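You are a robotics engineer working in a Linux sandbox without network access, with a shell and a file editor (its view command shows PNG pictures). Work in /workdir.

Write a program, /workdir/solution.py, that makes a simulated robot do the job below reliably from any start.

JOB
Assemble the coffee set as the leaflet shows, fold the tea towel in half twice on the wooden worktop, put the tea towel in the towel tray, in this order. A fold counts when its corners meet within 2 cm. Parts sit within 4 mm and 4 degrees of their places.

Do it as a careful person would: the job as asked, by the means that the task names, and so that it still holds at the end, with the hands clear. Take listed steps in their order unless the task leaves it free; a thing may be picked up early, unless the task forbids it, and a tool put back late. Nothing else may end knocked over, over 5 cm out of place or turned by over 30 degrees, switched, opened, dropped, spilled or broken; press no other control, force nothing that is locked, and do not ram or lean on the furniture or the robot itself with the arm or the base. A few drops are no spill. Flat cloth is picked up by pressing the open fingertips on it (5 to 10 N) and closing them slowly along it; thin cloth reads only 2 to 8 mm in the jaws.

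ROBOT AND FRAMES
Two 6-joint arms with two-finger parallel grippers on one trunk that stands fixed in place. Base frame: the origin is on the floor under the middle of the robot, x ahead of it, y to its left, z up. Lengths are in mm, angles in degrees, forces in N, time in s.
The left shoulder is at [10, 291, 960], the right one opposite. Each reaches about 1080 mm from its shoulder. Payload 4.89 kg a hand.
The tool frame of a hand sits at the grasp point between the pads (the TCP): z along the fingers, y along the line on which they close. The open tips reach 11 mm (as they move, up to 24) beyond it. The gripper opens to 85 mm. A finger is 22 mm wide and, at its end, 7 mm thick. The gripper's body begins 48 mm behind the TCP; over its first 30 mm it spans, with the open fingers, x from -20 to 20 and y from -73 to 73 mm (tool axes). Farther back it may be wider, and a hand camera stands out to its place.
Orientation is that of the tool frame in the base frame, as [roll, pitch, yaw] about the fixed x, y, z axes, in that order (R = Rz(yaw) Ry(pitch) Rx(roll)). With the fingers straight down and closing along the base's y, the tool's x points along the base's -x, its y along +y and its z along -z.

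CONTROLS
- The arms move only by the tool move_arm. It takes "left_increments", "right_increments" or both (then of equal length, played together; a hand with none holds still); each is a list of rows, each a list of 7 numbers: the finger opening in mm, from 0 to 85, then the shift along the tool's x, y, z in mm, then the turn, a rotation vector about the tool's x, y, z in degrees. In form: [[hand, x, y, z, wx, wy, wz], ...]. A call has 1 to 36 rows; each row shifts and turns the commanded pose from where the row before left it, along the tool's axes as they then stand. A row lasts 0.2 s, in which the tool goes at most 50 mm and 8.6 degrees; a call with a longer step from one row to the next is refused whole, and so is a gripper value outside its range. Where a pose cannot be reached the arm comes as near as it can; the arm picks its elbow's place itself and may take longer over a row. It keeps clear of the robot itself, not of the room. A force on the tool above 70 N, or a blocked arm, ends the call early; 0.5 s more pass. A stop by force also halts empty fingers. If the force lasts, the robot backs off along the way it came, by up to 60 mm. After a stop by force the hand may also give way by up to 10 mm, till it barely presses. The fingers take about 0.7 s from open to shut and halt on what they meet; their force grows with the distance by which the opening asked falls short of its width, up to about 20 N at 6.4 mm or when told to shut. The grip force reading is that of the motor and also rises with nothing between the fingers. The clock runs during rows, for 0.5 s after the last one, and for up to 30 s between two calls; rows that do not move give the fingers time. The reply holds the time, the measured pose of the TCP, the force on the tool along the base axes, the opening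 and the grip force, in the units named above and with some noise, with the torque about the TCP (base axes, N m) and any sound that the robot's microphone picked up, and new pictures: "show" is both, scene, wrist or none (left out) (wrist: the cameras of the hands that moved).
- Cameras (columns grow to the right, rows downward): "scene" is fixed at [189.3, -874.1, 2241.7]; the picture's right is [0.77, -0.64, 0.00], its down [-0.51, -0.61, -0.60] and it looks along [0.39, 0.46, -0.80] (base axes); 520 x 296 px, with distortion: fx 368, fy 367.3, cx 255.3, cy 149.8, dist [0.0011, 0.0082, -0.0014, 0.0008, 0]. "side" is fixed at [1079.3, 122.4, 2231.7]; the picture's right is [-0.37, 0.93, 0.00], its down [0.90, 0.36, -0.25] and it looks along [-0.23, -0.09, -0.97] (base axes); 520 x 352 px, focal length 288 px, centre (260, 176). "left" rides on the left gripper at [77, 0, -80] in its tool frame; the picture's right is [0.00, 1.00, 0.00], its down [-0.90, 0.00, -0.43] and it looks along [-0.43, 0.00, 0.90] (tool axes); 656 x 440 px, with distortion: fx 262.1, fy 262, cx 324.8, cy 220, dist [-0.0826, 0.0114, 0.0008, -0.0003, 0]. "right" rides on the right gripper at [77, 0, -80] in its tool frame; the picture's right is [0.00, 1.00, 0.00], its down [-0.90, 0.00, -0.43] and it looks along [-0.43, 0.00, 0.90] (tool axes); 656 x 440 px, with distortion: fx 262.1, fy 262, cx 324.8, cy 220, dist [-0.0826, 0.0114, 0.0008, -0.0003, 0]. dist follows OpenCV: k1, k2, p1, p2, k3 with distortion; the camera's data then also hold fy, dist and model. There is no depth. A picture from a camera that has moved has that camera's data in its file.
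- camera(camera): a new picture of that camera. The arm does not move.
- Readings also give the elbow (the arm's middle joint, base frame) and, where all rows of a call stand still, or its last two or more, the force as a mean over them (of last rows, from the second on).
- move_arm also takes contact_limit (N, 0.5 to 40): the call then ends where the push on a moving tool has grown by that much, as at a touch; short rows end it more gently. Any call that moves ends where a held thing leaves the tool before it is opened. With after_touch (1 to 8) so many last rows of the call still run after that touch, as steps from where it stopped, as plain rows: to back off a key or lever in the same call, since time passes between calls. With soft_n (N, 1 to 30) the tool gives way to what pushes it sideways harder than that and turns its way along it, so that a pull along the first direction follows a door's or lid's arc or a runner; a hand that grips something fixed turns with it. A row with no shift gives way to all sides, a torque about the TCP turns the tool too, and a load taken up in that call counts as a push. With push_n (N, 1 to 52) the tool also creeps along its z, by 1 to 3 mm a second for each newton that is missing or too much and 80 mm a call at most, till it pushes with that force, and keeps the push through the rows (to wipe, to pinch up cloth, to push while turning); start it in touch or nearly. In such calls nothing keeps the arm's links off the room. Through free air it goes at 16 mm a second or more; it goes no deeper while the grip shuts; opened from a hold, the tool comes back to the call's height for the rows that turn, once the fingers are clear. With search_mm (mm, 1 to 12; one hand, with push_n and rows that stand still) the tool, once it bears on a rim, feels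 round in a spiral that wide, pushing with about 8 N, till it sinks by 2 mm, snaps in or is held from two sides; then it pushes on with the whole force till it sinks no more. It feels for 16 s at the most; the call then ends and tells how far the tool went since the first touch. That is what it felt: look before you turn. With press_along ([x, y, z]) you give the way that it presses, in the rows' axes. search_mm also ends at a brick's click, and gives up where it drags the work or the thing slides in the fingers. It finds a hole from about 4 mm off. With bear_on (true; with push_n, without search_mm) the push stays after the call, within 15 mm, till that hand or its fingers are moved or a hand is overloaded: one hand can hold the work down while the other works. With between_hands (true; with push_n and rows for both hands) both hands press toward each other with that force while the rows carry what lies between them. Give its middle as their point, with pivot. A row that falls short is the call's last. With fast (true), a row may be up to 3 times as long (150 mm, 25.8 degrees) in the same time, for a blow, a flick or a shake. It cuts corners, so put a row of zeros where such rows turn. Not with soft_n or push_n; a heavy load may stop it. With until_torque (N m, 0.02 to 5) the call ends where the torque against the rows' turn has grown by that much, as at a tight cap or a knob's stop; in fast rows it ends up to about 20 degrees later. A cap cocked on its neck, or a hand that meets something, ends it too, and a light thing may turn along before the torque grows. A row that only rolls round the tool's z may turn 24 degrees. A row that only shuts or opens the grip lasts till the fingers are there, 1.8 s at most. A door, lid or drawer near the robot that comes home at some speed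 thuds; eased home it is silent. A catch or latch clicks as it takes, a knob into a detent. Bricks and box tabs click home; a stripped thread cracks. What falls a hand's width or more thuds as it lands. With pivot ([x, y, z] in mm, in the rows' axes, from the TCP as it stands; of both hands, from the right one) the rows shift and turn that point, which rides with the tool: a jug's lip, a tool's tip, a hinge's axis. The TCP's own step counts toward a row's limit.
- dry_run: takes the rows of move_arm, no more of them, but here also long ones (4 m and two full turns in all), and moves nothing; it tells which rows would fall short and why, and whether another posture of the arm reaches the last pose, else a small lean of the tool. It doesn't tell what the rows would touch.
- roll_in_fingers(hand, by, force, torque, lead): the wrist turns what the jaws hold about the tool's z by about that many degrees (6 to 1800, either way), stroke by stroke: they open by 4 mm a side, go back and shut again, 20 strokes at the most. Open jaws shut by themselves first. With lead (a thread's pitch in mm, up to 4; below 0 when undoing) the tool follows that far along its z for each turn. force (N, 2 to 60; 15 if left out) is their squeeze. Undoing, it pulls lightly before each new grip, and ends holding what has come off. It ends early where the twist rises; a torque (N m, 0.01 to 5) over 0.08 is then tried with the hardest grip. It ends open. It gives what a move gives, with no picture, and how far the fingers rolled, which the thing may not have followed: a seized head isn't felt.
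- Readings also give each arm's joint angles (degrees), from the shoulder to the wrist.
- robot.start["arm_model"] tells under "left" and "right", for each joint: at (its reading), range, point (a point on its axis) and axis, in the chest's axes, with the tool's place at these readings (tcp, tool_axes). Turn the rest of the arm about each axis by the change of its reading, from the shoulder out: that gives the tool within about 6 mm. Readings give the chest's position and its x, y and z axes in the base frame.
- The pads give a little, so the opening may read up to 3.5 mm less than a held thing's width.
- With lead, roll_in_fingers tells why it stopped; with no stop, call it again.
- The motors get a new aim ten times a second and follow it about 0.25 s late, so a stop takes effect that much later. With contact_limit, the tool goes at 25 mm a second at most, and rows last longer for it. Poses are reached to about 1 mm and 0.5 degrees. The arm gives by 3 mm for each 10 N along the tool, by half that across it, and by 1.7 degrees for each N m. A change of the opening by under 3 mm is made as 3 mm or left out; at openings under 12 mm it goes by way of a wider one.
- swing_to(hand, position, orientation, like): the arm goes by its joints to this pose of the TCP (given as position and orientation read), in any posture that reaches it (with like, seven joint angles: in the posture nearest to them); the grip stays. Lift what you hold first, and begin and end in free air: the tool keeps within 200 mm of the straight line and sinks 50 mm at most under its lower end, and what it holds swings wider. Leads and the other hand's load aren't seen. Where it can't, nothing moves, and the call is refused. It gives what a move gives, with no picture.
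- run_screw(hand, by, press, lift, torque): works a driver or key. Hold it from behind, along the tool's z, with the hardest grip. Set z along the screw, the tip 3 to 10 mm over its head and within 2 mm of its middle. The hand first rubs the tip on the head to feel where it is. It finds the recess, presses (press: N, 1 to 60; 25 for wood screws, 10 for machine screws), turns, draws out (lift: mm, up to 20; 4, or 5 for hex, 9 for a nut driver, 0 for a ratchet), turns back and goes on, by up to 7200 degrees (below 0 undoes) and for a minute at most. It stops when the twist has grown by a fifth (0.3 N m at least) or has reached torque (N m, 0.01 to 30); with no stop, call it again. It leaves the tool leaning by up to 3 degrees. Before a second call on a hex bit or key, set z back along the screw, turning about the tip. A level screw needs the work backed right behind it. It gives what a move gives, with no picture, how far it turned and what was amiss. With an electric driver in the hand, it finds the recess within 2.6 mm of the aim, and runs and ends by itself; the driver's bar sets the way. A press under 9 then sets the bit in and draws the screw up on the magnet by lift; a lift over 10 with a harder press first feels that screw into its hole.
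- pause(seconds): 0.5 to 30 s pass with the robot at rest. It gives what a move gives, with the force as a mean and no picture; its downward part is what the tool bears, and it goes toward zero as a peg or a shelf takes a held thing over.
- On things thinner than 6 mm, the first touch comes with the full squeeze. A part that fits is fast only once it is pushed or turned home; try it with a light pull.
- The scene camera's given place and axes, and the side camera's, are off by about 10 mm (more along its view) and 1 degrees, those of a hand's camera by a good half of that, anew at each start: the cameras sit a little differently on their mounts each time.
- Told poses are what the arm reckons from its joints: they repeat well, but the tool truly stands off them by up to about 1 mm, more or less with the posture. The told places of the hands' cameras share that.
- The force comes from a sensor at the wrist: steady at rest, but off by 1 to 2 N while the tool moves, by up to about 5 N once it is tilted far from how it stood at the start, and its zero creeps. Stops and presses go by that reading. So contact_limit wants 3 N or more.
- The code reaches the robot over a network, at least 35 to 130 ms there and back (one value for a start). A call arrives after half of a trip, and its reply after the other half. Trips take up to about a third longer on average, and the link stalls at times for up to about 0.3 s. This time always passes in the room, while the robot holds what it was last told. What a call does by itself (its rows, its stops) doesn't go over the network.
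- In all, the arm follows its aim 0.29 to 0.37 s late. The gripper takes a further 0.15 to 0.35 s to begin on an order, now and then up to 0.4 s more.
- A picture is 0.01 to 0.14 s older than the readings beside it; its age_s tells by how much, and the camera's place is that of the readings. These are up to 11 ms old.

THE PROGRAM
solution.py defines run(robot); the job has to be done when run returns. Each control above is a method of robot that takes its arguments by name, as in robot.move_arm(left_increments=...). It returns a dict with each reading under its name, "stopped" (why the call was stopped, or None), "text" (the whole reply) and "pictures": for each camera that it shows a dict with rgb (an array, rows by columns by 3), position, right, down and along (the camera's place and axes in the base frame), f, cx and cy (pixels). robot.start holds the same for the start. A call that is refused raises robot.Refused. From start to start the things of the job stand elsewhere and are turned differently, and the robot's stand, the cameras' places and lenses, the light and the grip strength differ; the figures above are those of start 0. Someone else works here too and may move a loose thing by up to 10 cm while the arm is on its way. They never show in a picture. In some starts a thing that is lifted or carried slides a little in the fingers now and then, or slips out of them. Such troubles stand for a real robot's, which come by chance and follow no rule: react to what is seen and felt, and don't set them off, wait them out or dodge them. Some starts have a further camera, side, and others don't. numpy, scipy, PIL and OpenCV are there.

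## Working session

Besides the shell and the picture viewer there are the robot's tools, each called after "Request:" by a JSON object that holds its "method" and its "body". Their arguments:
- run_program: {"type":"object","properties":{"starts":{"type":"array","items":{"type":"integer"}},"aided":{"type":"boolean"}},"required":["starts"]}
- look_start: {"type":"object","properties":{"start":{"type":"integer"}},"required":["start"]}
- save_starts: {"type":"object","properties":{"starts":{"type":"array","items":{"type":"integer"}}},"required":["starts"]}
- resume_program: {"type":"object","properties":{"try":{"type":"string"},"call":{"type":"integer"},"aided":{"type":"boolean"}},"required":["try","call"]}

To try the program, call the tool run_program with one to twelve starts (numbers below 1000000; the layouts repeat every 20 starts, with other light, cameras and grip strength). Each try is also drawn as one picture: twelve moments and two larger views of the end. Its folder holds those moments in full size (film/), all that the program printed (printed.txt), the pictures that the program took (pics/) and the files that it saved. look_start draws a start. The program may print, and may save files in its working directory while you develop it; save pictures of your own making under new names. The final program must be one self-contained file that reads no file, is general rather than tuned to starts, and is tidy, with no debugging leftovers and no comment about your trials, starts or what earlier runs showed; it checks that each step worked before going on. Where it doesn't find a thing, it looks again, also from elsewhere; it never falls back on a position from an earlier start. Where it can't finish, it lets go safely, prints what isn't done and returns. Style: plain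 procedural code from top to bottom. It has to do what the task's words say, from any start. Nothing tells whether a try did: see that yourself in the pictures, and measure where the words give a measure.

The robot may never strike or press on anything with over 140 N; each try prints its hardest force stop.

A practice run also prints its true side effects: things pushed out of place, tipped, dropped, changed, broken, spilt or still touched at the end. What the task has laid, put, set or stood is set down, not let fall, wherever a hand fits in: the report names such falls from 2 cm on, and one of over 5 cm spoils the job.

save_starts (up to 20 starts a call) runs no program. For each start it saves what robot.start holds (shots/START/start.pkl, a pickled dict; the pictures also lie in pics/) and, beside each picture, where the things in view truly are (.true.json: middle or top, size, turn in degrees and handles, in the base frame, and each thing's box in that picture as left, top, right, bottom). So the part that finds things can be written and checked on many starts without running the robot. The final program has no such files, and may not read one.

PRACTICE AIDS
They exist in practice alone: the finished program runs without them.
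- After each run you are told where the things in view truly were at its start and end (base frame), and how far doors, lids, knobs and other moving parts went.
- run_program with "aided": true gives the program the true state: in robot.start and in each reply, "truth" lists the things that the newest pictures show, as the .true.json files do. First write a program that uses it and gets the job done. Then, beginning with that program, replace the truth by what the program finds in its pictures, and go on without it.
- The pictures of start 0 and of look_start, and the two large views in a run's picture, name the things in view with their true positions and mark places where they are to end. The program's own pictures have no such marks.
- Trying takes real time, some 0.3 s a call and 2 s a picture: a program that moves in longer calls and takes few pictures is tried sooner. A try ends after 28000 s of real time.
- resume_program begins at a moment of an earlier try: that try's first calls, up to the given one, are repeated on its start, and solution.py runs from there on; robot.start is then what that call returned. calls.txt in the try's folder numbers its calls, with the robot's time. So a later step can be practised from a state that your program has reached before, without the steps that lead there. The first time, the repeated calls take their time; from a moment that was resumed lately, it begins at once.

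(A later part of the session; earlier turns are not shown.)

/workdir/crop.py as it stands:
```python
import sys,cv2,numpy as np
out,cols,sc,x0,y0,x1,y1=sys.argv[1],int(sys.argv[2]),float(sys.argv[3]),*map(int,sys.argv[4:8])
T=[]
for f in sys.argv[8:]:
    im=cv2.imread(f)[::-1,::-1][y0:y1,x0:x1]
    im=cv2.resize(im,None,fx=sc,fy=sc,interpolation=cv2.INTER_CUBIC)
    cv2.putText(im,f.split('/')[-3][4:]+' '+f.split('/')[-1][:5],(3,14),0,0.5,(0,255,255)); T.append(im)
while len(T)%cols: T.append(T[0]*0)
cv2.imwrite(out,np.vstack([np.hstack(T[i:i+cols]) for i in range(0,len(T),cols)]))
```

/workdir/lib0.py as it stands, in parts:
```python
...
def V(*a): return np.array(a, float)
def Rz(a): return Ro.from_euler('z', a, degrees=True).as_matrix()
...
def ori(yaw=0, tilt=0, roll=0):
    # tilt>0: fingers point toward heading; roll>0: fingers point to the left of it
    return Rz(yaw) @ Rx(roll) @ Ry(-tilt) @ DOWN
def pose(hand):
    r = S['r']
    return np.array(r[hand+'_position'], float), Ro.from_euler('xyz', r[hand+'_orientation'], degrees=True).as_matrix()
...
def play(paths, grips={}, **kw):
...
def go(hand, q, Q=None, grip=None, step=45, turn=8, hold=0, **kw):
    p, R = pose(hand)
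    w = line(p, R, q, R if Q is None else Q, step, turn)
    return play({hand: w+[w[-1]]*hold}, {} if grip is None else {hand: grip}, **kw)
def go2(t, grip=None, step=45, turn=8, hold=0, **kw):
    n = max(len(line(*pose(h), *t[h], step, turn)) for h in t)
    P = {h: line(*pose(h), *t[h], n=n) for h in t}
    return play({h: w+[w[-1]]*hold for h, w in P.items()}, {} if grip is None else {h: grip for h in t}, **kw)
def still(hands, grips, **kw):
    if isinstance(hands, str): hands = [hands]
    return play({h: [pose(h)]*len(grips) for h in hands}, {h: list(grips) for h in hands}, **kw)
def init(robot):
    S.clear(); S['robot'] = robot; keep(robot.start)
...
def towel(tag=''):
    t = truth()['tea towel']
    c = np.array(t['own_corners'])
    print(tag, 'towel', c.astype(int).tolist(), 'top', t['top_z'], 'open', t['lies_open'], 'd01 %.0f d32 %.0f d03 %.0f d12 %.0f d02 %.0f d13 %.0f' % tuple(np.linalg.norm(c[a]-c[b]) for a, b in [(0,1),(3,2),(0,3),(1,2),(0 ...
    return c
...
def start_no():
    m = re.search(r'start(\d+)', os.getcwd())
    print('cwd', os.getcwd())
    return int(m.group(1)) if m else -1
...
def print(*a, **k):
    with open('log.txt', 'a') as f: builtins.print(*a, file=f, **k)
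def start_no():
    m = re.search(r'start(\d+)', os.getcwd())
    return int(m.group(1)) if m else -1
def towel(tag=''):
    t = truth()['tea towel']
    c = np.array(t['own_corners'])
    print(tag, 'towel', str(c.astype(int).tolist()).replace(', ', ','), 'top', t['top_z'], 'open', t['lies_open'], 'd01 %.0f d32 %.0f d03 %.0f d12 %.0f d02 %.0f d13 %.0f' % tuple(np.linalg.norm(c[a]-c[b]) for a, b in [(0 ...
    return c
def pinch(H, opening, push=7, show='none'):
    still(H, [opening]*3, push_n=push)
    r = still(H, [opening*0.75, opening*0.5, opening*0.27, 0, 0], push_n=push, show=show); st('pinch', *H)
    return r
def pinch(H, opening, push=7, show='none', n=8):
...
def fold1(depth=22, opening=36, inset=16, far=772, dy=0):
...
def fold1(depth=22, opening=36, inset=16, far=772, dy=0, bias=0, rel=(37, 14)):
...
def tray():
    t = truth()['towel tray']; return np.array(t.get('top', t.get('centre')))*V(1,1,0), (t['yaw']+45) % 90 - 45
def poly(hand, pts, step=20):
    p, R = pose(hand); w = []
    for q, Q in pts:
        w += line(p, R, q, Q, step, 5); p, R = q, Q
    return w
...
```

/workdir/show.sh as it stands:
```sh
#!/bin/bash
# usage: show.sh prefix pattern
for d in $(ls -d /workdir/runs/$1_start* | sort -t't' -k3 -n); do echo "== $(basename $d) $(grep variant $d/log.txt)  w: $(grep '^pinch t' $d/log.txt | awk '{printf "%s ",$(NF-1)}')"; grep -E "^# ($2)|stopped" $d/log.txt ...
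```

```bash
cd /workdir; ./show.sh 009 'fold1|fold2|end'; python3 crop.py tmp/m.png 4 1.5 190 180 510 410 $(for s in 6 26 46 66 86 106 126 146 166 186 206 226; do ls runs/009_start$s/pics/*_left.png | sed -n 7p; done)
```

```text
== 009_start6 # variant 0 14 0 917 130  w: 2.5 4.0 7.2 2.5 7.2 
# fold1 c1(769,-127,1) c0(-2,-5,11) c3-c2(+5,-9,11) c2(772,276) top 15 max 10
# fold2 c1(770,-111,1) c0(+1,-5,11) c3(-7,+4,12) c2(-124,+130,8) top 32 max 184
# end c1(833,390,5) c0(+4,-6,15) c3(-7,+7,14) c2(-9,+6,28) top 28 max 18
== 009_start26 # variant 1 18 0 917 130  w: 1.9 1.9 2.4 3.6 7.9 
# fold1 c1(769,-131,1) c0(-5,-7,11) c3-c2(+2,-9,13) c2(777,272) top 15 max 9
# fold2 c1(772,-113,1) c0(+6,-6,6) c3(+2,-12,6) c2(-9,+5,20) top 25 max 20
# end c1(833,392,5) c0(+6,-7,8) c3(-2,-10,8) c2(-11,+4,24) top 28 max 20
== 009_start46 # variant 2 22 0 917 130  w: 2.5 2.5 6.5 2.8 6.8 
# fold1 c1(769,-130,1) c0(-3,-6,11) c3-c2(+3,-9,12) c2(776,273) top 15 max 9
# fold2 c1(779,-103,1) c0(-1,-6,11) c3(-12,-17,6) c2(-14,-5,24) top 24 max 21
# end c1(815,379,5) c0(+2,-3,15) c3(-10,-9,12) c2(-9,+17,28) top 28 max 26
== 009_start66 # variant 3 26 0 917 110  w: 2.4 2.4 7.6 4.0 7.9 
# fold1 c1(768,-132,1) c0(-3,-5,11) c3-c2(+0,-7,12) c2(777,271) top 15 max 7
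# fold2 c1(766,-110,1) c0(+0,-5,11) c3(-18,+55,15) c2(-105,+120,5) top 34 max 163
# end c1(833,382,5) c0(+0,-6,17) c3(-17,+51,16) c2(-8,-2,12) top 35 max 59
== 009_start86 # variant 4 14 10 917 130  w: 1.9 1.9 10.0 9.7 4.9 
# fold1 c1(770,-131,1) c0(-4,-6,11) c3-c2(+2,-9,12) c2(777,272) top 15 max 9
# fold2 c1(773,-118,1) c0(-4,-5,11) c3(-27,+6,4) c2(+94,+210,7) top 33 max 237
# end c1(832,387,5) c0(-3,-6,15) c3(-41,+7,9) c2(+47,+128,6) top 49 max 150
== 009_start106 # variant 5 18 10 917 150  w: 2.3 2.3 9.5 8.8 7.2 
# fold1 c1(768,-128,1) c0(+1,-3,11) c3-c2(+7,-9,9) c2(772,275) top 15 max 11
# fold2 c1(767,-115,1) c0(+0,-3,11) c3(-20,+76,8) c2(+50,+329,9) top 28 max 336
# end c1(818,391,5) c0(+6,-5,14) c3(-18,+76,16) c2(+50,+47,5) top 41 max 84
== 009_start126 # variant 6 22 10 917 150  w: 2.5 2.2 9.7 9.4 5.0 
# fold1 c1(768,-126,1) c0(+0,-5,11) c3-c2(+4,-10,10) c2(770,277) top 15 max 11
# fold2 c1(766,-110,1) c0(-1,-5,11) c3(-13,+9,14) c2(+88,+225,10) top 28 max 247
# end c1(831,395,5) c0(-1,-7,15) c3(-22,+6,17) c2(+22,+136,5) top 44 max 145
== 009_start146 # variant 7 26 10 917 110  w: 2.0 2.0 8.0 8.0 4.8 
# fold1 c1(770,-132,1) c0(-4,-5,11) c3-c2(+1,-8,13) c2(778,271) top 15 max 8
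# fold2 c1(772,-112,1) c0(-3,-5,11) c3(-23,+6,11) c2(+76,+243,2) top 32 max 260
# end c1(810,385,5) c0(+1,-5,15) c3(-29,+10,13) c2(+40,+124,6) top 48 max 135
== 009_start166 # variant 8 22 14 917 130  w: 1.9 1.9 13.4 13.1 3.5 
# fold1 c1(769,-131,1) c0(-8,-8,11) c3-c2(+4,-11,12) c2(777,272) top 15 max 12
# fold2 c1(768,-117,1) c0(-7,-7,11) c3-c2(+6,-9,16) c2(776,284) top 16 max 11
# end c1(822,389,12) c0(-8,-5,21) c3(+3,-23,6) c2(-14,-33,16) top 31 max 36
== 009_start186 # variant 9 18 0 940 130  w: 2.6 2.6 7.7 4.5 9.0 
# fold1 c1(769,-125,1) c0(-1,-4,11) c3-c2(+2,-9,10) c2(769,278) top 15 max 9
# fold2 c1(769,-108,1) c0(+9,-5,7) c3(+1,-19,13) c2(-127,+121,11) top 43 max 190
# end c1(822,379,5) c0(+11,-3,8) c3(+5,-3,17) c2(+4,+9,26) top 33 max 14
== 009_start206 # variant 10 22 0 940 150  w: 2.0 2.0 6.4 6.8 3.2 
# fold1 c1(769,-124,1) c0(+2,-4,11) c3-c2(+3,-8,10) c2(767,279) top 15 max 9
# fold2 c1(775,-104,1) c0(+11,-2,5) c3(+0,-29,2) c2(-6,-12,16) top 37 max 29
# end c1(821,391,5) c0(+15,-2,7) c3(+1,-26,6) c2(+3,-5,22) top 38 max 28
== 009_start226 # variant 11 26 0 940 130  w: 2.3 1.9 2.7 3.0 3.4 
# fold1 c1(768,-131,1) c0(-7,-7,11) c3-c2(+3,-10,12) c2(776,272) top 15 max 10
# fold2 c1(773,-106,1) c0(+4,-7,6) c3(-18,+12,39) c2(-15,+26,7) top 39 max 38
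# end c1(827,390,5) c0(+4,-10,8) c3(-18,-36,7) c2(-18,-30,26) top 27 max 40
```

View /workdir/tmp/m.png

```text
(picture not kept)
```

```bash
cd /workdir; cat >> lib0.py <<'E'
def midfold(o=56, gx=72, push=7, off=0, top=225, slope=1.0, drag=40, opn=30, xt=None):
    go2({'left': (V(740,100,1080), ori()), 'right': (V(500,-300,1100), ori())}, grip=o, show='wrist'); c = towel('fold1')
    e = c.mean(0)
    m = V(e[0]-gx, e[1]+off, 934)
    Q = ori()
    go('left', m+V(0,0,12), Q)
    pinch(['left'], o, push=push, show='wrist'); towel('pinch2')
    x = m[0] if xt is None else xt
    y1 = m[1]+175                     # where the spine ends
    y0 = y1 - drag - 190 - 10
    play({'left': poly('left', [(m+V(0,0,150), Q), (V(x, y0-30, 934+top), Q)], 20)+[(V(x, y0-30, 934+top), Q)]*3}, show='both'); towel('hang')
    pts = [(V(x, y0, 934+200), Q), (V(x, y0+100*slope, 934+115), Q), (V(x, y0+185, 934+40), Q), (V(x, y1, 934+18), Q)]
    play({'left': poly('left', pts, 12)}, show='wrist'); towel('down2')
    still(['left'], [opn])
    go('left', pose('left')[0]+V(0,0,60), step=15)
    go('left', V(x+40, y1-100, 1070), grip=56, show='wrist')
    return towel('fold2'), V(x, y1, 911)
def spine_pinch2(p, o3=56, d3=36, push=7):
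    go('left', p+V(0,o3/2-d3,100), ori(), grip=o3)
    go('left', p+V(0,o3/2-d3,34), ori())
    pinch(['left'], o3, push=push, show='wrist'); return towel('pinch3')
def low_transfer2(h=130):
    tr, yaw = tray()
    p, Q = pose('left')
    T = lambda x, y, z: tr + Rz(yaw) @ V(x, y, 0) + V(0, 0, 934+z)
    Q1 = ori(yaw)
    play({'left': poly('left', [(p+V(0,0,30), Q), (T(0,-170,h), Q1), (T(0,-40,h), Q1)], 15)}, show='wrist'); towel('rim')
    play({'left': poly('left', [(T(0,50,(h+30)/2), Q1), (T(0,97,22), Q1)], 12)}, show='wrist'); towel('laid')
    still(['left'], [24])
    go('left', pose('left')[0]+V(0,0,120), step=20)
    go('left', V(tr[0]+30, tr[1], 1080), ori(), grip=85, show='wrist'); towel('end')
E
cat > body.py <<'E'
def run(robot):
    init(robot)
    v = (start_no()//20) % 10
    o, gx, push, drag, d3, o3, h = [(56,72,7,40,30,50,130), (44,72,7,40,24,44,130), (70,72,7,40,30,50,100), (56,50,7,40,24,44,130), (56,30,7,40,30,50,130),
         (56,72,10,70,18,38,130), (44,50,10,70,30,50,100), (70,50,10,40,24,44,150), (56,60,10,70,36,56,130), (85,60,8,40,24,44,100)][v]
    print('# variant', v, o, gx, push, drag, d3, o3, h)
    fold1(dy=0, bias=2, rel=(28,22))
    c, p = midfold(o=o, gx=gx, push=push, drag=drag, xt=tray()[0][0]+72-gx)
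    spine_pinch2(V(p[0]-72+gx, c[:,1].mean()+195, 911), o3, d3)
    low_transfer2(h)
E
cat lib0.py body.py > solution.py
```

```text
(no output)
```

Request:
{"method": "run_program", "body": {"starts": [6,26,46,66,86,106,126,146,166,186], "aided": true}}

```text
start 6: the program ran to its end; ended at 70 s after 26 calls; force stops 0; side effects: none; picture: runs/010_start6/film.png
truly, at the start (base frame, mm): serving board middle [795.0, -364.0, 916.0], turned -99.0 degrees; tasting glass middle [906.0, -289.0, 945.0], turned -164.0 degrees; filter saucer middle [816.0, -512.0, 919.0], turned 9.0 degrees; filter chamber middle [808.0, -159.0, 936.0], turned 131.0 degrees; filter press middle [692.0, -501.0, 931.0], turned 27.0 degrees; filter lid middle [898.0, -374.0, 923.0], turned -174.0 degrees; milk pot middle [658.0, -427.0, 932.0], turned -5.0 degrees; tea towel middle [870.0, 101.0, 911.0], its own corners [[712.0, -104.0, 911.0], [1013.0, -107.0, 911.0], [1022.0, 296.0, 911.0], [721.0, 298.0, 911.0]], 100% lying open; wooden worktop top [890.0, -9.0, 910.0], turned -90.0 degrees; towel tray top [762.0, 459.0, 914.0], turned -91.0 degrees
truly, at the end (base frame, mm): serving board middle [795.0, -364.0, 916.0], turned -99.0 degrees; tasting glass middle [906.0, -289.0, 945.0], turned -164.0 degrees; filter saucer middle [816.0, -512.0, 919.0], turned 9.0 degrees; filter chamber middle [808.0, -159.0, 936.0], turned 131.0 degrees; filter press middle [692.0, -501.0, 931.0], turned 27.0 degrees; filter lid middle [898.0, -374.0, 923.0], turned -174.0 degrees; milk pot middle [658.0, -427.0, 932.0], turned -5.0 degrees; tea towel middle [752.0, 336.0, 925.0], its own corners [[861.0, 199.0, 920.0], [752.0, 126.0, 911.0], [752.0, 323.0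, 919.0], [777.0, 562.0, 924.0]], 43% lying open; wooden worktop top [890.0, -9.0, 910.0], turned -90.0 degrees; towel tray top [763.0, 460.0, 914.0], turned -91.0 degrees; towel tray middle [763.0, 460.0, 925.0], turned -91.0 degrees; washing-up liquid middle [1120.0, 380.0, 1022.0], turned -90.0 degrees
truly, parts that move: top sink unit drawer slides from 0 (shut) to 475 (open) mm: 0 at the start, 0 to 0 on the way, 0 at the end; second sink unit drawer slides from 0 (shut) to 475 (open) mm: 0 at the start, 0 to 0 on the way, 0 at the end; tap lever turns from 0 (shut) to 40 (open) degrees: 0 at the start, 0 to 0 on the way, 0 at the end; tap spout turns from 0 (shut) to 60 (open) degrees: 0 at the start, 0 to 0 on the way, 0 at the end

start 26: the program ran to its end; ended at 72 s after 26 calls; force stops 0; side effects: none; picture: runs/010_start26/film.png
truly, at the start (base frame, mm): serving board middle [795.0, -364.0, 916.0], turned -99.0 degrees; tasting glass middle [906.0, -289.0, 945.0], turned -164.0 degrees; filter saucer middle [816.0, -512.0, 919.0], turned 9.0 degrees; filter chamber middle [808.0, -159.0, 936.0], turned 131.0 degrees; filter press middle [692.0, -501.0, 931.0], turned 27.0 degrees; filter lid middle [898.0, -374.0, 923.0], turned -174.0 degrees; milk pot middle [658.0, -427.0, 932.0], turned -5.0 degrees; tea towel middle [870.0, 101.0, 911.0], its own corners [[712.0, -104.0, 911.0], [1013.0, -107.0, 911.0], [1022.0, 296.0, 911.0], [721.0, 298.0, 911.0]], 100% lying open; wooden worktop top [890.0, -9.0, 910.0], turned -90.0 degrees; towel tray top [762.0, 459.0, 914.0], turned -91.0 degrees
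truly, at the end (base frame, mm): serving board middle [795.0, -364.0, 916.0], turned -99.0 degrees; tasting glass middle [906.0, -289.0, 945.0], turned -164.0 degrees; filter saucer middle [816.0, -512.0, 919.0], turned 9.0 degrees; filter chamber middle [808.0, -159.0, 936.0], turned 131.0 degrees; filter press middle [692.0, -501.0, 931.0], turned 27.0 degrees; filter lid middle [898.0, -374.0, 923.0], turned -174.0 degrees; milk pot middle [658.0, -427.0, 932.0], turned -5.0 degrees; tea towel middle [759.0, 480.0, 918.0], its own corners [[829.0, 375.0, 930.0], [813.0, 374.0, 923.0], [818.0, 375.0, 922.0], [825.0, 386.0, 915.0]], 26% lying open; wooden worktop top [890.0, -9.0, 910.0], turned -90.0 degrees; towel tray top [762.0, 459.0, 914.0], turned -91.0 degrees; towel tray middle [762.0, 459.0, 925.0], turned -91.0 degrees; washing-up liquid middle [1120.0, 380.0, 1022.0], turned -90.0 degrees
truly, parts that move: top sink unit drawer slides from 0 (shut) to 475 (open) mm: 0 at the start, 0 to 0 on the way, 0 at the end; second sink unit drawer slides from 0 (shut) to 475 (open) mm: 0 at the start, 0 to 0 on the way, 0 at the end; tap lever turns from 0 (shut) to 40 (open) degrees: 0 at the start, 0 to 0 on the way, 0 at the end; tap spout turns from 0 (shut) to 60 (open) degrees: 0 at the start, 0 to 0 on the way, 0 at the end

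start 46: the program ran to its end; ended at 78 s after 26 calls; force stops 0; side effects: none; picture: runs/010_start46/film.png
truly, at the start (base frame, mm): serving board middle [795.0, -364.0, 916.0], turned -99.0 degrees; tasting glass middle [906.0, -289.0, 945.0], turned -164.0 degrees; filter saucer middle [816.0, -512.0, 919.0], turned 9.0 degrees; filter chamber middle [808.0, -159.0, 936.0], turned 131.0 degrees; filter press middle [692.0, -501.0, 931.0], turned 27.0 degrees; filter lid middle [898.0, -374.0, 923.0], turned -174.0 degrees; milk pot middle [658.0, -427.0, 932.0], turned -5.0 degrees; tea towel middle [870.0, 101.0, 911.0], its own corners [[712.0, -104.0, 911.0], [1013.0, -107.0, 911.0], [1022.0, 296.0, 911.0], [721.0, 298.0, 911.0]], 100% lying open; wooden worktop top [890.0, -9.0, 910.0], turned -90.0 degrees; towel tray top [762.0, 459.0, 914.0], turned -91.0 degrees
truly, at the end (base frame, mm): serving board middle [795.0, -364.0, 916.0], turned -99.0 degrees; tasting glass middle [906.0, -289.0, 945.0], turned -164.0 degrees; filter saucer middle [816.0, -512.0, 919.0], turned 9.0 degrees; filter chamber middle [808.0, -159.0, 936.0], turned 131.0 degrees; filter press middle [692.0, -501.0, 931.0], turned 27.0 degrees; filter lid middle [898.0, -374.0, 923.0], turned -174.0 degrees; milk pot middle [658.0, -427.0, 932.0], turned -5.0 degrees; tea towel middle [758.0, 470.0, 918.0], its own corners [[824.0, 372.0, 933.0], [805.0, 365.0, 920.0], [819.0, 361.0, 923.0], [829.0, 371.0, 915.0]], 27% lying open; wooden worktop top [890.0, -9.0, 910.0], turned -90.0 degrees; towel tray top [762.0, 460.0, 914.0], turned -91.0 degrees; towel tray middle [762.0, 460.0, 925.0], turned -91.0 degrees; washing-up liquid middle [1120.0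, 380.0, 1022.0], turned -90.0 degrees
truly, parts that move: top sink unit drawer slides from 0 (shut) to 475 (open) mm: 0 at the start, 0 to 0 on the way, 0 at the end; second sink unit drawer slides from 0 (shut) to 475 (open) mm: 0 at the start, 0 to 0 on the way, 0 at the end; tap lever turns from 0 (shut) to 40 (open) degrees: 0 at the start, 0 to 0 on the way, 0 at the end

start 66: the program ran to its end; ended at 73 s after 26 calls; force stops 0; side effects: none; picture: runs/010_start66/film.png
truly, at the start (base frame, mm): serving board middle [795.0, -364.0, 916.0], turned -99.0 degrees; tasting glass middle [906.0, -289.0, 945.0], turned -164.0 degrees; filter saucer middle [816.0, -512.0, 919.0], turned 9.0 degrees; filter chamber middle [808.0, -159.0, 936.0], turned 131.0 degrees; filter press middle [692.0, -501.0, 931.0], turned 27.0 degrees; filter lid middle [898.0, -374.0, 923.0], turned -174.0 degrees; milk pot middle [658.0, -427.0, 932.0], turned -5.0 degrees; tea towel middle [870.0, 101.0, 911.0], its own corners [[712.0, -104.0, 911.0], [1013.0, -107.0, 911.0], [1022.0, 296.0, 911.0], [721.0, 298.0, 911.0]], 100% lying open; wooden worktop top [890.0, -9.0, 910.0], turned -90.0 degrees; towel tray top [762.0, 459.0, 914.0], turned -91.0 degrees
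truly, at the end (base frame, mm): serving board middle [795.0, -364.0, 916.0], turned -99.0 degrees; tasting glass middle [906.0, -289.0, 945.0], turned -164.0 degrees; filter saucer middle [816.0, -512.0, 919.0], turned 9.0 degrees; filter chamber middle [808.0, -159.0, 936.0], turned 131.0 degrees; filter press middle [692.0, -501.0, 931.0], turned 27.0 degrees; filter lid middle [898.0, -374.0, 923.0], turned -174.0 degrees; milk pot middle [658.0, -427.0, 932.0], turned -5.0 degrees; tea towel middle [763.0, 43.0, 925.0], its own corners [[831.0, -8.0, 912.0], [756.0, -90.0, 911.0], [719.0, 135.0, 911.0], [805.0, 65.0, 918.0]], 26% lying open; wooden worktop top [890.0, -9.0, 910.0], turned -90.0 degrees; towel tray top [762.0, 459.0, 914.0], turned -91.0 degrees; towel tray middle [762.0, 459.0, 925.0], turned -91.0 degrees; washing-up liquid middle [1120.0, 380.0, 1022.0], turned -90.0 degrees
truly, parts that move: top sink unit drawer slides from 0 (shut) to 475 (open) mm: 0 at the start, 0 to 0 on the way, 0 at the end; second sink unit drawer slides from 0 (shut) to 475 (open) mm: 0 at the start, 0 to 0 on the way, 0 at the end; tap lever turns from 0 (shut) to 40 (open) degrees: 0 at the start, 0 to 0 on the way, 0 at the end; tap spout turns from 0 (shut) to 60 (open) degrees: 0 at the start, 0 to 0 on the way, 0 at the end

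start 86: the program ran to its end; ended at 67 s after 26 calls; force stops 0; side effects: none; picture: runs/010_start86/film.png
truly, at the start (base frame, mm): serving board middle [795.0, -364.0, 916.0], turned -99.0 degrees; tasting glass middle [906.0, -289.0, 945.0], turned -164.0 degrees; filter saucer middle [816.0, -512.0, 919.0], turned 9.0 degrees; filter chamber middle [808.0, -159.0, 936.0], turned 131.0 degrees; filter press middle [692.0, -501.0, 931.0], turned 27.0 degrees; filter lid middle [898.0, -374.0, 923.0], turned -174.0 degrees; milk pot middle [658.0, -427.0, 932.0], turned -5.0 degrees; tea towel middle [870.0, 101.0, 911.0], its own corners [[712.0, -104.0, 911.0], [1013.0, -107.0, 911.0], [1022.0, 296.0, 911.0], [721.0, 298.0, 911.0]], 100% lying open; wooden worktop top [890.0, -9.0, 910.0], turned -90.0 degrees; towel tray top [762.0, 459.0, 914.0], turned -91.0 degrees
truly, at the end (base frame, mm): serving board middle [795.0, -364.0, 916.0], turned -99.0 degrees; tasting glass middle [906.0, -289.0, 945.0], turned -164.0 degrees; filter saucer middle [816.0, -512.0, 919.0], turned 9.0 degrees; filter chamber middle [808.0, -159.0, 936.0], turned 131.0 degrees; filter press middle [692.0, -501.0, 931.0], turned 27.0 degrees; filter lid middle [898.0, -374.0, 923.0], turned -174.0 degrees; milk pot middle [658.0, -427.0, 932.0], turned -5.0 degrees; tea towel middle [758.0, 358.0, 925.0], its own corners [[856.0, 323.0, 919.0], [775.0, 191.0, 911.0], [791.0, 572.0, 920.0], [785.0, 330.0, 935.0]], 37% lying open; wooden worktop top [890.0, -9.0, 910.0], turned -90.0 degrees; towel tray top [762.0, 459.0, 914.0], turned -91.0 degrees; towel tray middle [762.0, 459.0, 925.0], turned -91.0 degrees; washing-up liquid middle [1120.0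, 380.0, 1022.0], turned -90.0 degrees
truly, parts that move: top sink unit drawer slides from 0 (shut) to 475 (open) mm: 0 at the start, 0 to 0 on the way, 0 at the end; second sink unit drawer slides from 0 (shut) to 475 (open) mm: 0 at the start, 0 to 0 on the way, 0 at the end; tap lever turns from 0 (shut) to 40 (open) degrees: 0 at the start, 0 to 0 on the way, 0 at the end; tap spout turns from 0 (shut) to 60 (open) degrees: 0 at the start, 0 to 0 on the way, 0 at the end

start 106: the program ran to its end; ended at 73 s after 26 calls; force stops 0; side effects: none; picture: runs/010_start106/film.png
truly, at the start (base frame, mm): serving board middle [795.0, -364.0, 916.0], turned -99.0 degrees; tasting glass middle [906.0, -289.0, 945.0], turned -164.0 degrees; filter saucer middle [816.0, -512.0, 919.0], turned 9.0 degrees; filter chamber middle [808.0, -159.0, 936.0], turned 131.0 degrees; filter press middle [692.0, -501.0, 931.0], turned 27.0 degrees; filter lid middle [898.0, -374.0, 923.0], turned -174.0 degrees; milk pot middle [658.0, -427.0, 932.0], turned -5.0 degrees; tea towel middle [870.0, 101.0, 911.0], its own corners [[712.0, -104.0, 911.0], [1013.0, -107.0, 911.0], [1022.0, 296.0, 911.0], [721.0, 298.0, 911.0]], 100% lying open; wooden worktop top [890.0, -9.0, 910.0], turned -90.0 degrees; towel tray top [762.0, 459.0, 914.0], turned -91.0 degrees
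truly, at the end (base frame, mm): serving board middle [795.0, -364.0, 916.0], turned -99.0 degrees; tasting glass middle [906.0, -289.0, 945.0], turned -164.0 degrees; filter saucer middle [816.0, -512.0, 919.0], turned 9.0 degrees; filter chamber middle [808.0, -159.0, 936.0], turned 131.0 degrees; filter press middle [692.0, -501.0, 931.0], turned 27.0 degrees; filter lid middle [898.0, -374.0, 923.0], turned -174.0 degrees; milk pot middle [658.0, -427.0, 932.0], turned -5.0 degrees; tea towel middle [762.0, 478.0, 918.0], its own corners [[844.0, 383.0, 925.0], [820.0, 372.0, 922.0], [820.0, 374.0, 920.0], [828.0, 380.0, 921.0]], 28% lying open; wooden worktop top [890.0, -9.0, 910.0], turned -90.0 degrees; towel tray top [762.0, 460.0, 914.0], turned -91.0 degrees; towel tray middle [762.0, 460.0, 925.0], turned -91.0 degrees; washing-up liquid middle [1120.0, 380.0, 1022.0], turned -90.0 degrees
truly, parts that move: top sink unit drawer slides from 0 (shut) to 475 (open) mm: 0 at the start, 0 to 0 on the way, 0 at the end; second sink unit drawer slides from 0 (shut) to 475 (open) mm: 0 at the start, 0 to 0 on the way, 0 at the end; tap lever turns from 0 (shut) to 40 (open) degrees: 0 at the start, 0 to 0 on the way, 0 at the end; tap spout turns from 0 (shut) to 60 (open) degrees: 0 at the start, 0 to 0 on the way, 0 at the end

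start 126: the program ran to its end; ended at 64 s after 26 calls; force stops 0; side effects: none; picture: runs/010_start126/film.png
truly, at the start (base frame, mm): serving board middle [795.0, -364.0, 916.0], turned -99.0 degrees; tasting glass middle [906.0, -289.0, 945.0], turned -164.0 degrees; filter saucer middle [816.0, -512.0, 919.0], turned 9.0 degrees; filter chamber middle [808.0, -159.0, 936.0], turned 131.0 degrees; filter press middle [692.0, -501.0, 931.0], turned 27.0 degrees; filter lid middle [898.0, -374.0, 923.0], turned -174.0 degrees; milk pot middle [658.0, -427.0, 932.0], turned -5.0 degrees; tea towel middle [870.0, 101.0, 911.0], its own corners [[712.0, -104.0, 911.0], [1013.0, -107.0, 911.0], [1022.0, 296.0, 911.0], [721.0, 298.0, 911.0]], 100% lying open; wooden worktop top [890.0, -9.0, 910.0], turned -90.0 degrees; towel tray top [762.0, 459.0, 914.0], turned -91.0 degrees
truly, at the end (base frame, mm): serving board middle [795.0, -364.0, 916.0], turned -99.0 degrees; tasting glass middle [906.0, -289.0, 945.0], turned -164.0 degrees; filter saucer middle [816.0, -512.0, 919.0], turned 9.0 degrees; filter chamber middle [808.0, -159.0, 936.0], turned 131.0 degrees; filter press middle [692.0, -501.0, 931.0], turned 27.0 degrees; filter lid middle [898.0, -374.0, 923.0], turned -174.0 degrees; milk pot middle [658.0, -427.0, 932.0], turned -5.0 degrees; tea towel middle [754.0, 4.0, 928.0], its own corners [[817.0, -12.0, 911.0], [803.0, 19.0, 911.0], [820.0, 29.0, 911.0], [804.0, 52.0, 911.0]], 13% lying open; wooden worktop top [890.0, -9.0, 910.0], turned -90.0 degrees; towel tray top [762.0, 459.0, 914.0], turned -91.0 degrees; towel tray middle [762.0, 459.0, 925.0], turned -91.0 degrees; washing-up liquid middle [1120.0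, 380.0, 1022.0], turned -90.0 degrees
truly, parts that move: top sink unit drawer slides from 0 (shut) to 475 (open) mm: 0 at the start, 0 to 0 on the way, 0 at the end; second sink unit drawer slides from 0 (shut) to 475 (open) mm: 0 at the start, 0 to 0 on the way, 0 at the end; tap lever turns from 0 (shut) to 40 (open) degrees: 0 at the start, 0 to 0 on the way, 0 at the end; tap spout turns from 0 (shut) to 60 (open) degrees: 0 at the start, 0 to 0 on the way, 0 at the end

start 146: the program ran to its end; ended at 73 s after 26 calls; force stops 0; side effects: none; picture: runs/010_start146/film.png
truly, at the start (base frame, mm): serving board middle [795.0, -364.0, 916.0], turned -99.0 degrees; tasting glass middle [906.0, -289.0, 945.0], turned -164.0 degrees; filter saucer middle [816.0, -512.0, 919.0], turned 9.0 degrees; filter chamber middle [808.0, -159.0, 936.0], turned 131.0 degrees; filter press middle [692.0, -501.0, 931.0], turned 27.0 degrees; filter lid middle [898.0, -374.0, 923.0], turned -174.0 degrees; milk pot middle [658.0, -427.0, 932.0], turned -5.0 degrees; tea towel middle [870.0, 101.0, 911.0], its own corners [[712.0, -104.0, 911.0], [1013.0, -107.0, 911.0], [1022.0, 296.0, 911.0], [721.0, 298.0, 911.0]], 100% lying open; wooden worktop top [890.0, -9.0, 910.0], turned -90.0 degrees; towel tray top [762.0, 459.0, 914.0], turned -91.0 degrees
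truly, at the end (base frame, mm): serving board middle [795.0, -364.0, 916.0], turned -99.0 degrees; tasting glass middle [906.0, -289.0, 945.0], turned -164.0 degrees; filter saucer middle [816.0, -512.0, 919.0], turned 9.0 degrees; filter chamber middle [808.0, -159.0, 936.0], turned 131.0 degrees; filter press middle [692.0, -501.0, 931.0], turned 27.0 degrees; filter lid middle [898.0, -374.0, 923.0], turned -174.0 degrees; milk pot middle [658.0, -427.0, 932.0], turned -5.0 degrees; tea towel middle [775.0, 29.0, 929.0], its own corners [[834.0, 7.0, 918.0], [825.0, 28.0, 911.0], [824.0, 32.0, 911.0], [810.0, 66.0, 919.0]], 16% lying open; wooden worktop top [890.0, -9.0, 910.0], turned -90.0 degrees; towel tray top [762.0, 459.0, 914.0], turned -91.0 degrees; towel tray middle [762.0, 459.0, 925.0], turned -91.0 degrees; washing-up liquid middle [1120.0, 380.0, 1022.0], turned -90.0 degrees
truly, parts that move: top sink unit drawer slides from 0 (shut) to 475 (open) mm: 0 at the start, 0 to 0 on the way, 0 at the end; second sink unit drawer slides from 0 (shut) to 475 (open) mm: 0 at the start, 0 to 0 on the way, 0 at the end; tap lever turns from 0 (shut) to 40 (open) degrees: 0 at the start, 0 to 0 on the way, 0 at the end; tap spout turns from 0 (shut) to 60 (open) degrees: 0 at the start, 0 to 0 on the way, 0 at the end

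start 166: the program ran to its end; ended at 74 s after 26 calls; force stops 0; side effects: none; picture: runs/010_start166/film.png
truly, at the start (base frame, mm): serving board middle [795.0, -364.0, 916.0], turned -99.0 degrees; tasting glass middle [906.0, -289.0, 945.0], turned -164.0 degrees; filter saucer middle [816.0, -512.0, 919.0], turned 9.0 degrees; filter chamber middle [808.0, -159.0, 936.0], turned 131.0 degrees; filter press middle [692.0, -501.0, 931.0], turned 27.0 degrees; filter lid middle [898.0, -374.0, 923.0], turned -174.0 degrees; milk pot middle [658.0, -427.0, 932.0], turned -5.0 degrees; tea towel middle [870.0, 101.0, 911.0], its own corners [[712.0, -104.0, 911.0], [1013.0, -107.0, 911.0], [1022.0, 296.0, 911.0], [721.0, 298.0, 911.0]], 100% lying open; wooden worktop top [890.0, -9.0, 910.0], turned -90.0 degrees; towel tray top [762.0, 459.0, 914.0], turned -91.0 degrees
truly, at the end (base frame, mm): serving board middle [795.0, -364.0, 916.0], turned -99.0 degrees; tasting glass middle [906.0, -289.0, 945.0], turned -164.0 degrees; filter saucer middle [816.0, -512.0, 919.0], turned 9.0 degrees; filter chamber middle [808.0, -159.0, 936.0], turned 131.0 degrees; filter press middle [692.0, -501.0, 931.0], turned 27.0 degrees; filter lid middle [898.0, -374.0, 923.0], turned -174.0 degrees; milk pot middle [658.0, -427.0, 932.0], turned -5.0 degrees; tea towel middle [754.0, -16.0, 928.0], its own corners [[815.0, 14.0, 911.0], [778.0, -39.0, 911.0], [757.0, 107.0, 911.0], [802.0, 30.0, 912.0]], 20% lying open; wooden worktop top [890.0, -9.0, 910.0], turned -90.0 degrees; towel tray top [762.0, 460.0, 914.0], turned -91.0 degrees; towel tray middle [762.0, 460.0, 925.0], turned -91.0 degrees; washing-up liquid middle [1120.0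, 380.0, 1022.0], turned -90.0 degrees
truly, parts that move: top sink unit drawer slides from 0 (shut) to 475 (open) mm: 0 at the start, 0 to 0 on the way, 0 at the end; second sink unit drawer slides from 0 (shut) to 475 (open) mm: 0 at the start, 0 to 0 on the way, 0 at the end; tap lever turns from 0 (shut) to 40 (open) degrees: 0 at the start, 0 to 0 on the way, 0 at the end; tap spout turns from 0 (shut) to 60 (open) degrees: 0 at the start, 0 to 0 on the way, 0 at the end

start 186: the program ran to its end; ended at 101 s after 26 calls; force stops 0; side effects: none; picture: runs/010_start186/film.png
truly, at the start (base frame, mm): serving board middle [795.0, -364.0, 916.0], turned -99.0 degrees; tasting glass middle [906.0, -289.0, 945.0], turned -164.0 degrees; filter saucer middle [816.0, -512.0, 919.0], turned 9.0 degrees; filter chamber middle [808.0, -159.0, 936.0], turned 131.0 degrees; filter press middle [692.0, -501.0, 931.0], turned 27.0 degrees; filter lid middle [898.0, -374.0, 923.0], turned -174.0 degrees; milk pot middle [658.0, -427.0, 932.0], turned -5.0 degrees; tea towel middle [870.0, 101.0, 911.0], its own corners [[712.0, -104.0, 911.0], [1013.0, -107.0, 911.0], [1022.0, 296.0, 911.0], [721.0, 298.0, 911.0]], 100% lying open; wooden worktop top [890.0, -9.0, 910.0], turned -90.0 degrees; towel tray top [762.0, 459.0, 914.0], turned -91.0 degrees
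truly, at the end (base frame, mm): serving board middle [795.0, -364.0, 916.0], turned -99.0 degrees; tasting glass middle [906.0, -289.0, 945.0], turned -164.0 degrees; filter saucer middle [816.0, -512.0, 919.0], turned 9.0 degrees; filter chamber middle [808.0, -159.0, 936.0], turned 131.0 degrees; filter press middle [692.0, -501.0, 931.0], turned 27.0 degrees; filter lid middle [898.0, -374.0, 923.0], turned -174.0 degrees; milk pot middle [658.0, -427.0, 932.0], turned -5.0 degrees; tea towel middle [767.0, 208.0, 915.0], its own corners [[841.0, 111.0, 930.0], [836.0, 110.0, 913.0], [837.0, 113.0, 911.0], [820.0, 131.0, 911.0]], 25% lying open; wooden worktop top [890.0, -9.0, 910.0], turned -90.0 degrees; towel tray top [762.0, 425.0, 914.0], turned -92.0 degrees; towel tray middle [762.0, 425.0, 925.0], turned -92.0 degrees; washing-up liquid middle [1120.0, 380.0, 1022.0], turned -90.0 degrees
truly, parts that move: top sink unit drawer slides from 0 (shut) to 475 (open) mm: 0 at the start, 0 to 0 on the way, 0 at the end; second sink unit drawer slides from 0 (shut) to 475 (open) mm: 0 at the start, 0 to 0 on the way, 0 at the end
```

```bash
cd /workdir; ./show.sh 010 'fold1|hang|down2|fold2|end'; ls runs/010_start6/pics/*_left.png | xargs -n1 basename | tr '\n' ' '
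```

```text
== 010_start6 # variant 0 56 72 7 40 30 50 130  w: 2.5 2.5 0.0 2.5 
# fold1 c1(766,-102,1) c0(+9,+0,10) c3-c2(+1,-5,13) c2(773,301) top 15 max 9
# hang c1(766,-102,1) c0(+9,+0,10) c3-c2(+2,-5,12) c2(773,301) top 15 max 9
# down2 c1(766,-102,1) c0(+9,+0,10) c3-c2(+2,-5,12) c2(773,301) top 15 max 9
# fold2 c1(766,-102,1) c0(+9,+0,10) c3-c2(+2,-5,12) c2(773,301) top 15 max 9
# end c1(752,126,1) c0(+109,+73,10) c3-c2(+25,+239,14) c2(752,323) top 45 max 240
== 010_start26 # variant 1 44 72 7 40 24 44 130  w: 1.9 1.9 2.9 3.1 
# fold1 c1(770,-100,1) c0(+3,-2,10) c3-c2(+0,-6,12) c2(768,303) top 15 max 6
# hang c1(803,26,19) c0(+11,-13,22) c3(+2,+21,30) c2(+6,+3,20) top 226 max 35
# down2 c1(811,86,2) c0(+16,-4,9) c3(-1,+34,1) c2(+7,+5,1) top 39 max 42
# fold2 c1(811,86,2) c0(+16,-4,9) c3(-1,+34,1) c2(+7,+5,1) top 25 max 42
# end c1(813,374,13) c0(+16,+1,20) c3(+12,+12,5) c2(+5,+1,12) top 24 max 17
== 010_start46 # variant 2 70 72 7 40 30 50 100  w: 2.5 2.5 6.8 8.1 
# fold1 c1(767,-105,1) c0(+7,-1,10) c3-c2(-3,-4,12) c2(777,298) top 15 max 7
# hang c1(794,17,23) c0(+5,-23,26) c3(+17,+16,28) c2(+16,-4,20) top 231 max 41
# down2 c1(806,88,7) c0(+13,+1,23) c3(+22,+14,1) c2(+15,+1,10) top 36 max 26
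# fold2 c1(805,88,7) c0(+14,+1,23) c3(+23,+14,1) c2(+16,+1,10) top 24 max 27
# end c1(805,365,10) c0(+19,+7,23) c3(+24,+6,5) c2(+14,-4,13) top 31 max 25
== 010_start66 # variant 3 56 50 7 40 24 44 130  w: 2.4 2.4 7.9 0.0 
# fold1 c1(768,-106,1) c0(+6,+0,10) c3-c2(-6,-3,13) c2(779,297) top 15 max 7
# hang c1(761,-90,1) c0(+60,+81,19) c3(+42,+165,25) c2(-42,+225,1) top 214 max 229
# down2 c1(761,-91,1) c0(+60,+81,16) c3(+44,+163,19) c2(-43,+226,1) top 210 max 230
# fold2 c1(756,-90,1) c0(+75,+82,2) c3(+49,+155,8) c2(-37,+225,1) top 56 max 228
# end c1(756,-90,1) c0(+75,+82,2) c3(+49,+155,8) c2(-37,+225,1) top 56 max 228
== 010_start86 # variant 4 56 30 7 40 30 50 130  w: 1.9 1.9 8.1 1.9 
# fold1 c1(769,-106,1) c0(+7,-1,10) c3-c2(-3,-3,13) c2(779,297) top 15 max 7
# hang c1(777,-93,1) c0(+67,+112,14) c3(+18,+126,5) c2(+9,+344,1) top 203 max 344
# down2 c1(777,-93,1) c0(+66,+110,13) c3(+17,+127,4) c2(+9,+344,1) top 203 max 344
# fold2 c1(777,-94,1) c0(+72,+136,9) c3(+10,+119,1) c2(+11,+345,2) top 56 max 345
# end c1(775,191,1) c0(+81,+132,9) c3(+10,+139,25) c2(+16,+381,10) top 56 max 381
== 010_start106 # variant 5 56 72 10 70 18 38 130  w: 2.3 2.3 3.2 7.2 
# fold1 c1(765,-103,1) c0(+8,+1,10) c3-c2(+2,-6,11) c2(773,300) top 15 max 8
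# hang c1(789,0,12) c0(-1,-26,18) c3(+11,+18,20) c2(+3,+3,10) top 221 max 46
# down2 c1(806,85,6) c0(+19,+2,12) c3(+7,+16,7) c2(-2,+5,4) top 45 max 21
# fold2 c1(806,84,6) c0(+19,+2,13) c3(+7,+17,7) c2(-2,+6,4) top 22 max 21
# end c1(820,372,12) c0(+24,+11,15) c3(+8,+8,11) c2(+0,+2,10) top 25 max 26
== 010_start126 # variant 6 44 50 10 70 30 50 100  w: 2.2 2.2 6.5 0.0 
# fold1 c1(767,-100,1) c0(+8,+0,10) c3-c2(-6,-8,16) c2(771,303) top 16 max 10
# hang c1(803,12,10) c0(+16,-25,20) c3(+17,+20,24) c2(+19,-3,10) top 215 max 45
# down2 c1(803,19,8) c0(+17,-26,18) c3(+17,+18,23) c2(+19,-5,8) top 214 max 44
# fold2 c1(803,19,1) c0(+14,-31,1) c3(+1,+33,1) c2(+17,+10,1) top 58 max 65
# end c1(803,19,1) c0(+14,-31,1) c3(+1,+33,1) c2(+17,+10,1) top 58 max 65
== 010_start146 # variant 7 70 50 10 40 24 44 150  w: 2.7 2.7 6.0 0.0 
# fold1 c1(767,-107,1) c0(+6,-1,10) c3-c2(-6,-3,12) c2(778,296) top 15 max 7
# hang c1(811,29,20) c0(-4,-22,22) c3(+0,+19,24) c2(+4,+2,17) top 221 max 41
# down2 c1(820,23,20) c0(+3,-15,23) c3(-4,+21,24) c2(+4,+3,17) top 220 max 37
# fold2 c1(825,28,1) c0(+9,-21,8) c3(-15,+38,9) c2(-1,+4,1) top 54 max 64
# end c1(825,28,1) c0(+9,-21,8) c3(-15,+38,9) c2(-1,+4,1) top 54 max 64
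== 010_start166 # variant 8 56 60 10 70 36 56 130  w: 1.9 1.9 6.7 0.0 
# fold1 c1(769,-107,1) c0(+1,-4,11) c3-c2(-1,-6,13) c2(778,296) top 15 max 6
# hang c1(778,-39,1) c0(+34,+43,17) c3(+8,+83,25) c2(-8,+137,1) top 219 max 137
# down2 c1(778,-39,1) c0(+33,+38,16) c3(+11,+81,23) c2(-8,+137,1) top 218 max 137
# fold2 c1(778,-39,1) c0(+37,+53,1) c3(+24,+69,2) c2(-21,+146,1) top 63 max 148
# end c1(778,-39,1) c0(+37,+53,1) c3(+24,+69,2) c2(-21,+146,1) top 63 max 148
== 010_start186 # variant 9 85 60 8 40 24 44 100  w: 2.6 3.5 3.8 30.4 
# fold1 c1(767,-101,1) c0(+6,+1,10) c3-c2(-5,-4,12) c2(771,302) top 15 max 6
# hang c1(822,22,32) c0(-1,-19,35) c3(-12,+25,36) c2(+4,+7,31) top 231 max 45
# down2 c1(836,107,2) c0(+5,-4,16) c3(-16,+23,1) c2(+1,+5,1) top 42 max 34
# fold2 c1(836,107,2) c0(+5,-4,15) c3(-16,+23,1) c2(+1,+5,1) top 21 max 34
# end c1(836,110,3) c0(+5,+1,20) c3(-16,+21,1) c2(+1,+3,1) top 28 max 29
000_left.png 006_left.png 012_left.png 016_left.png 018_left.png 019_left.png 023_left.png 028_left.png 030_left.png 031_left.png 035_left.png 
```

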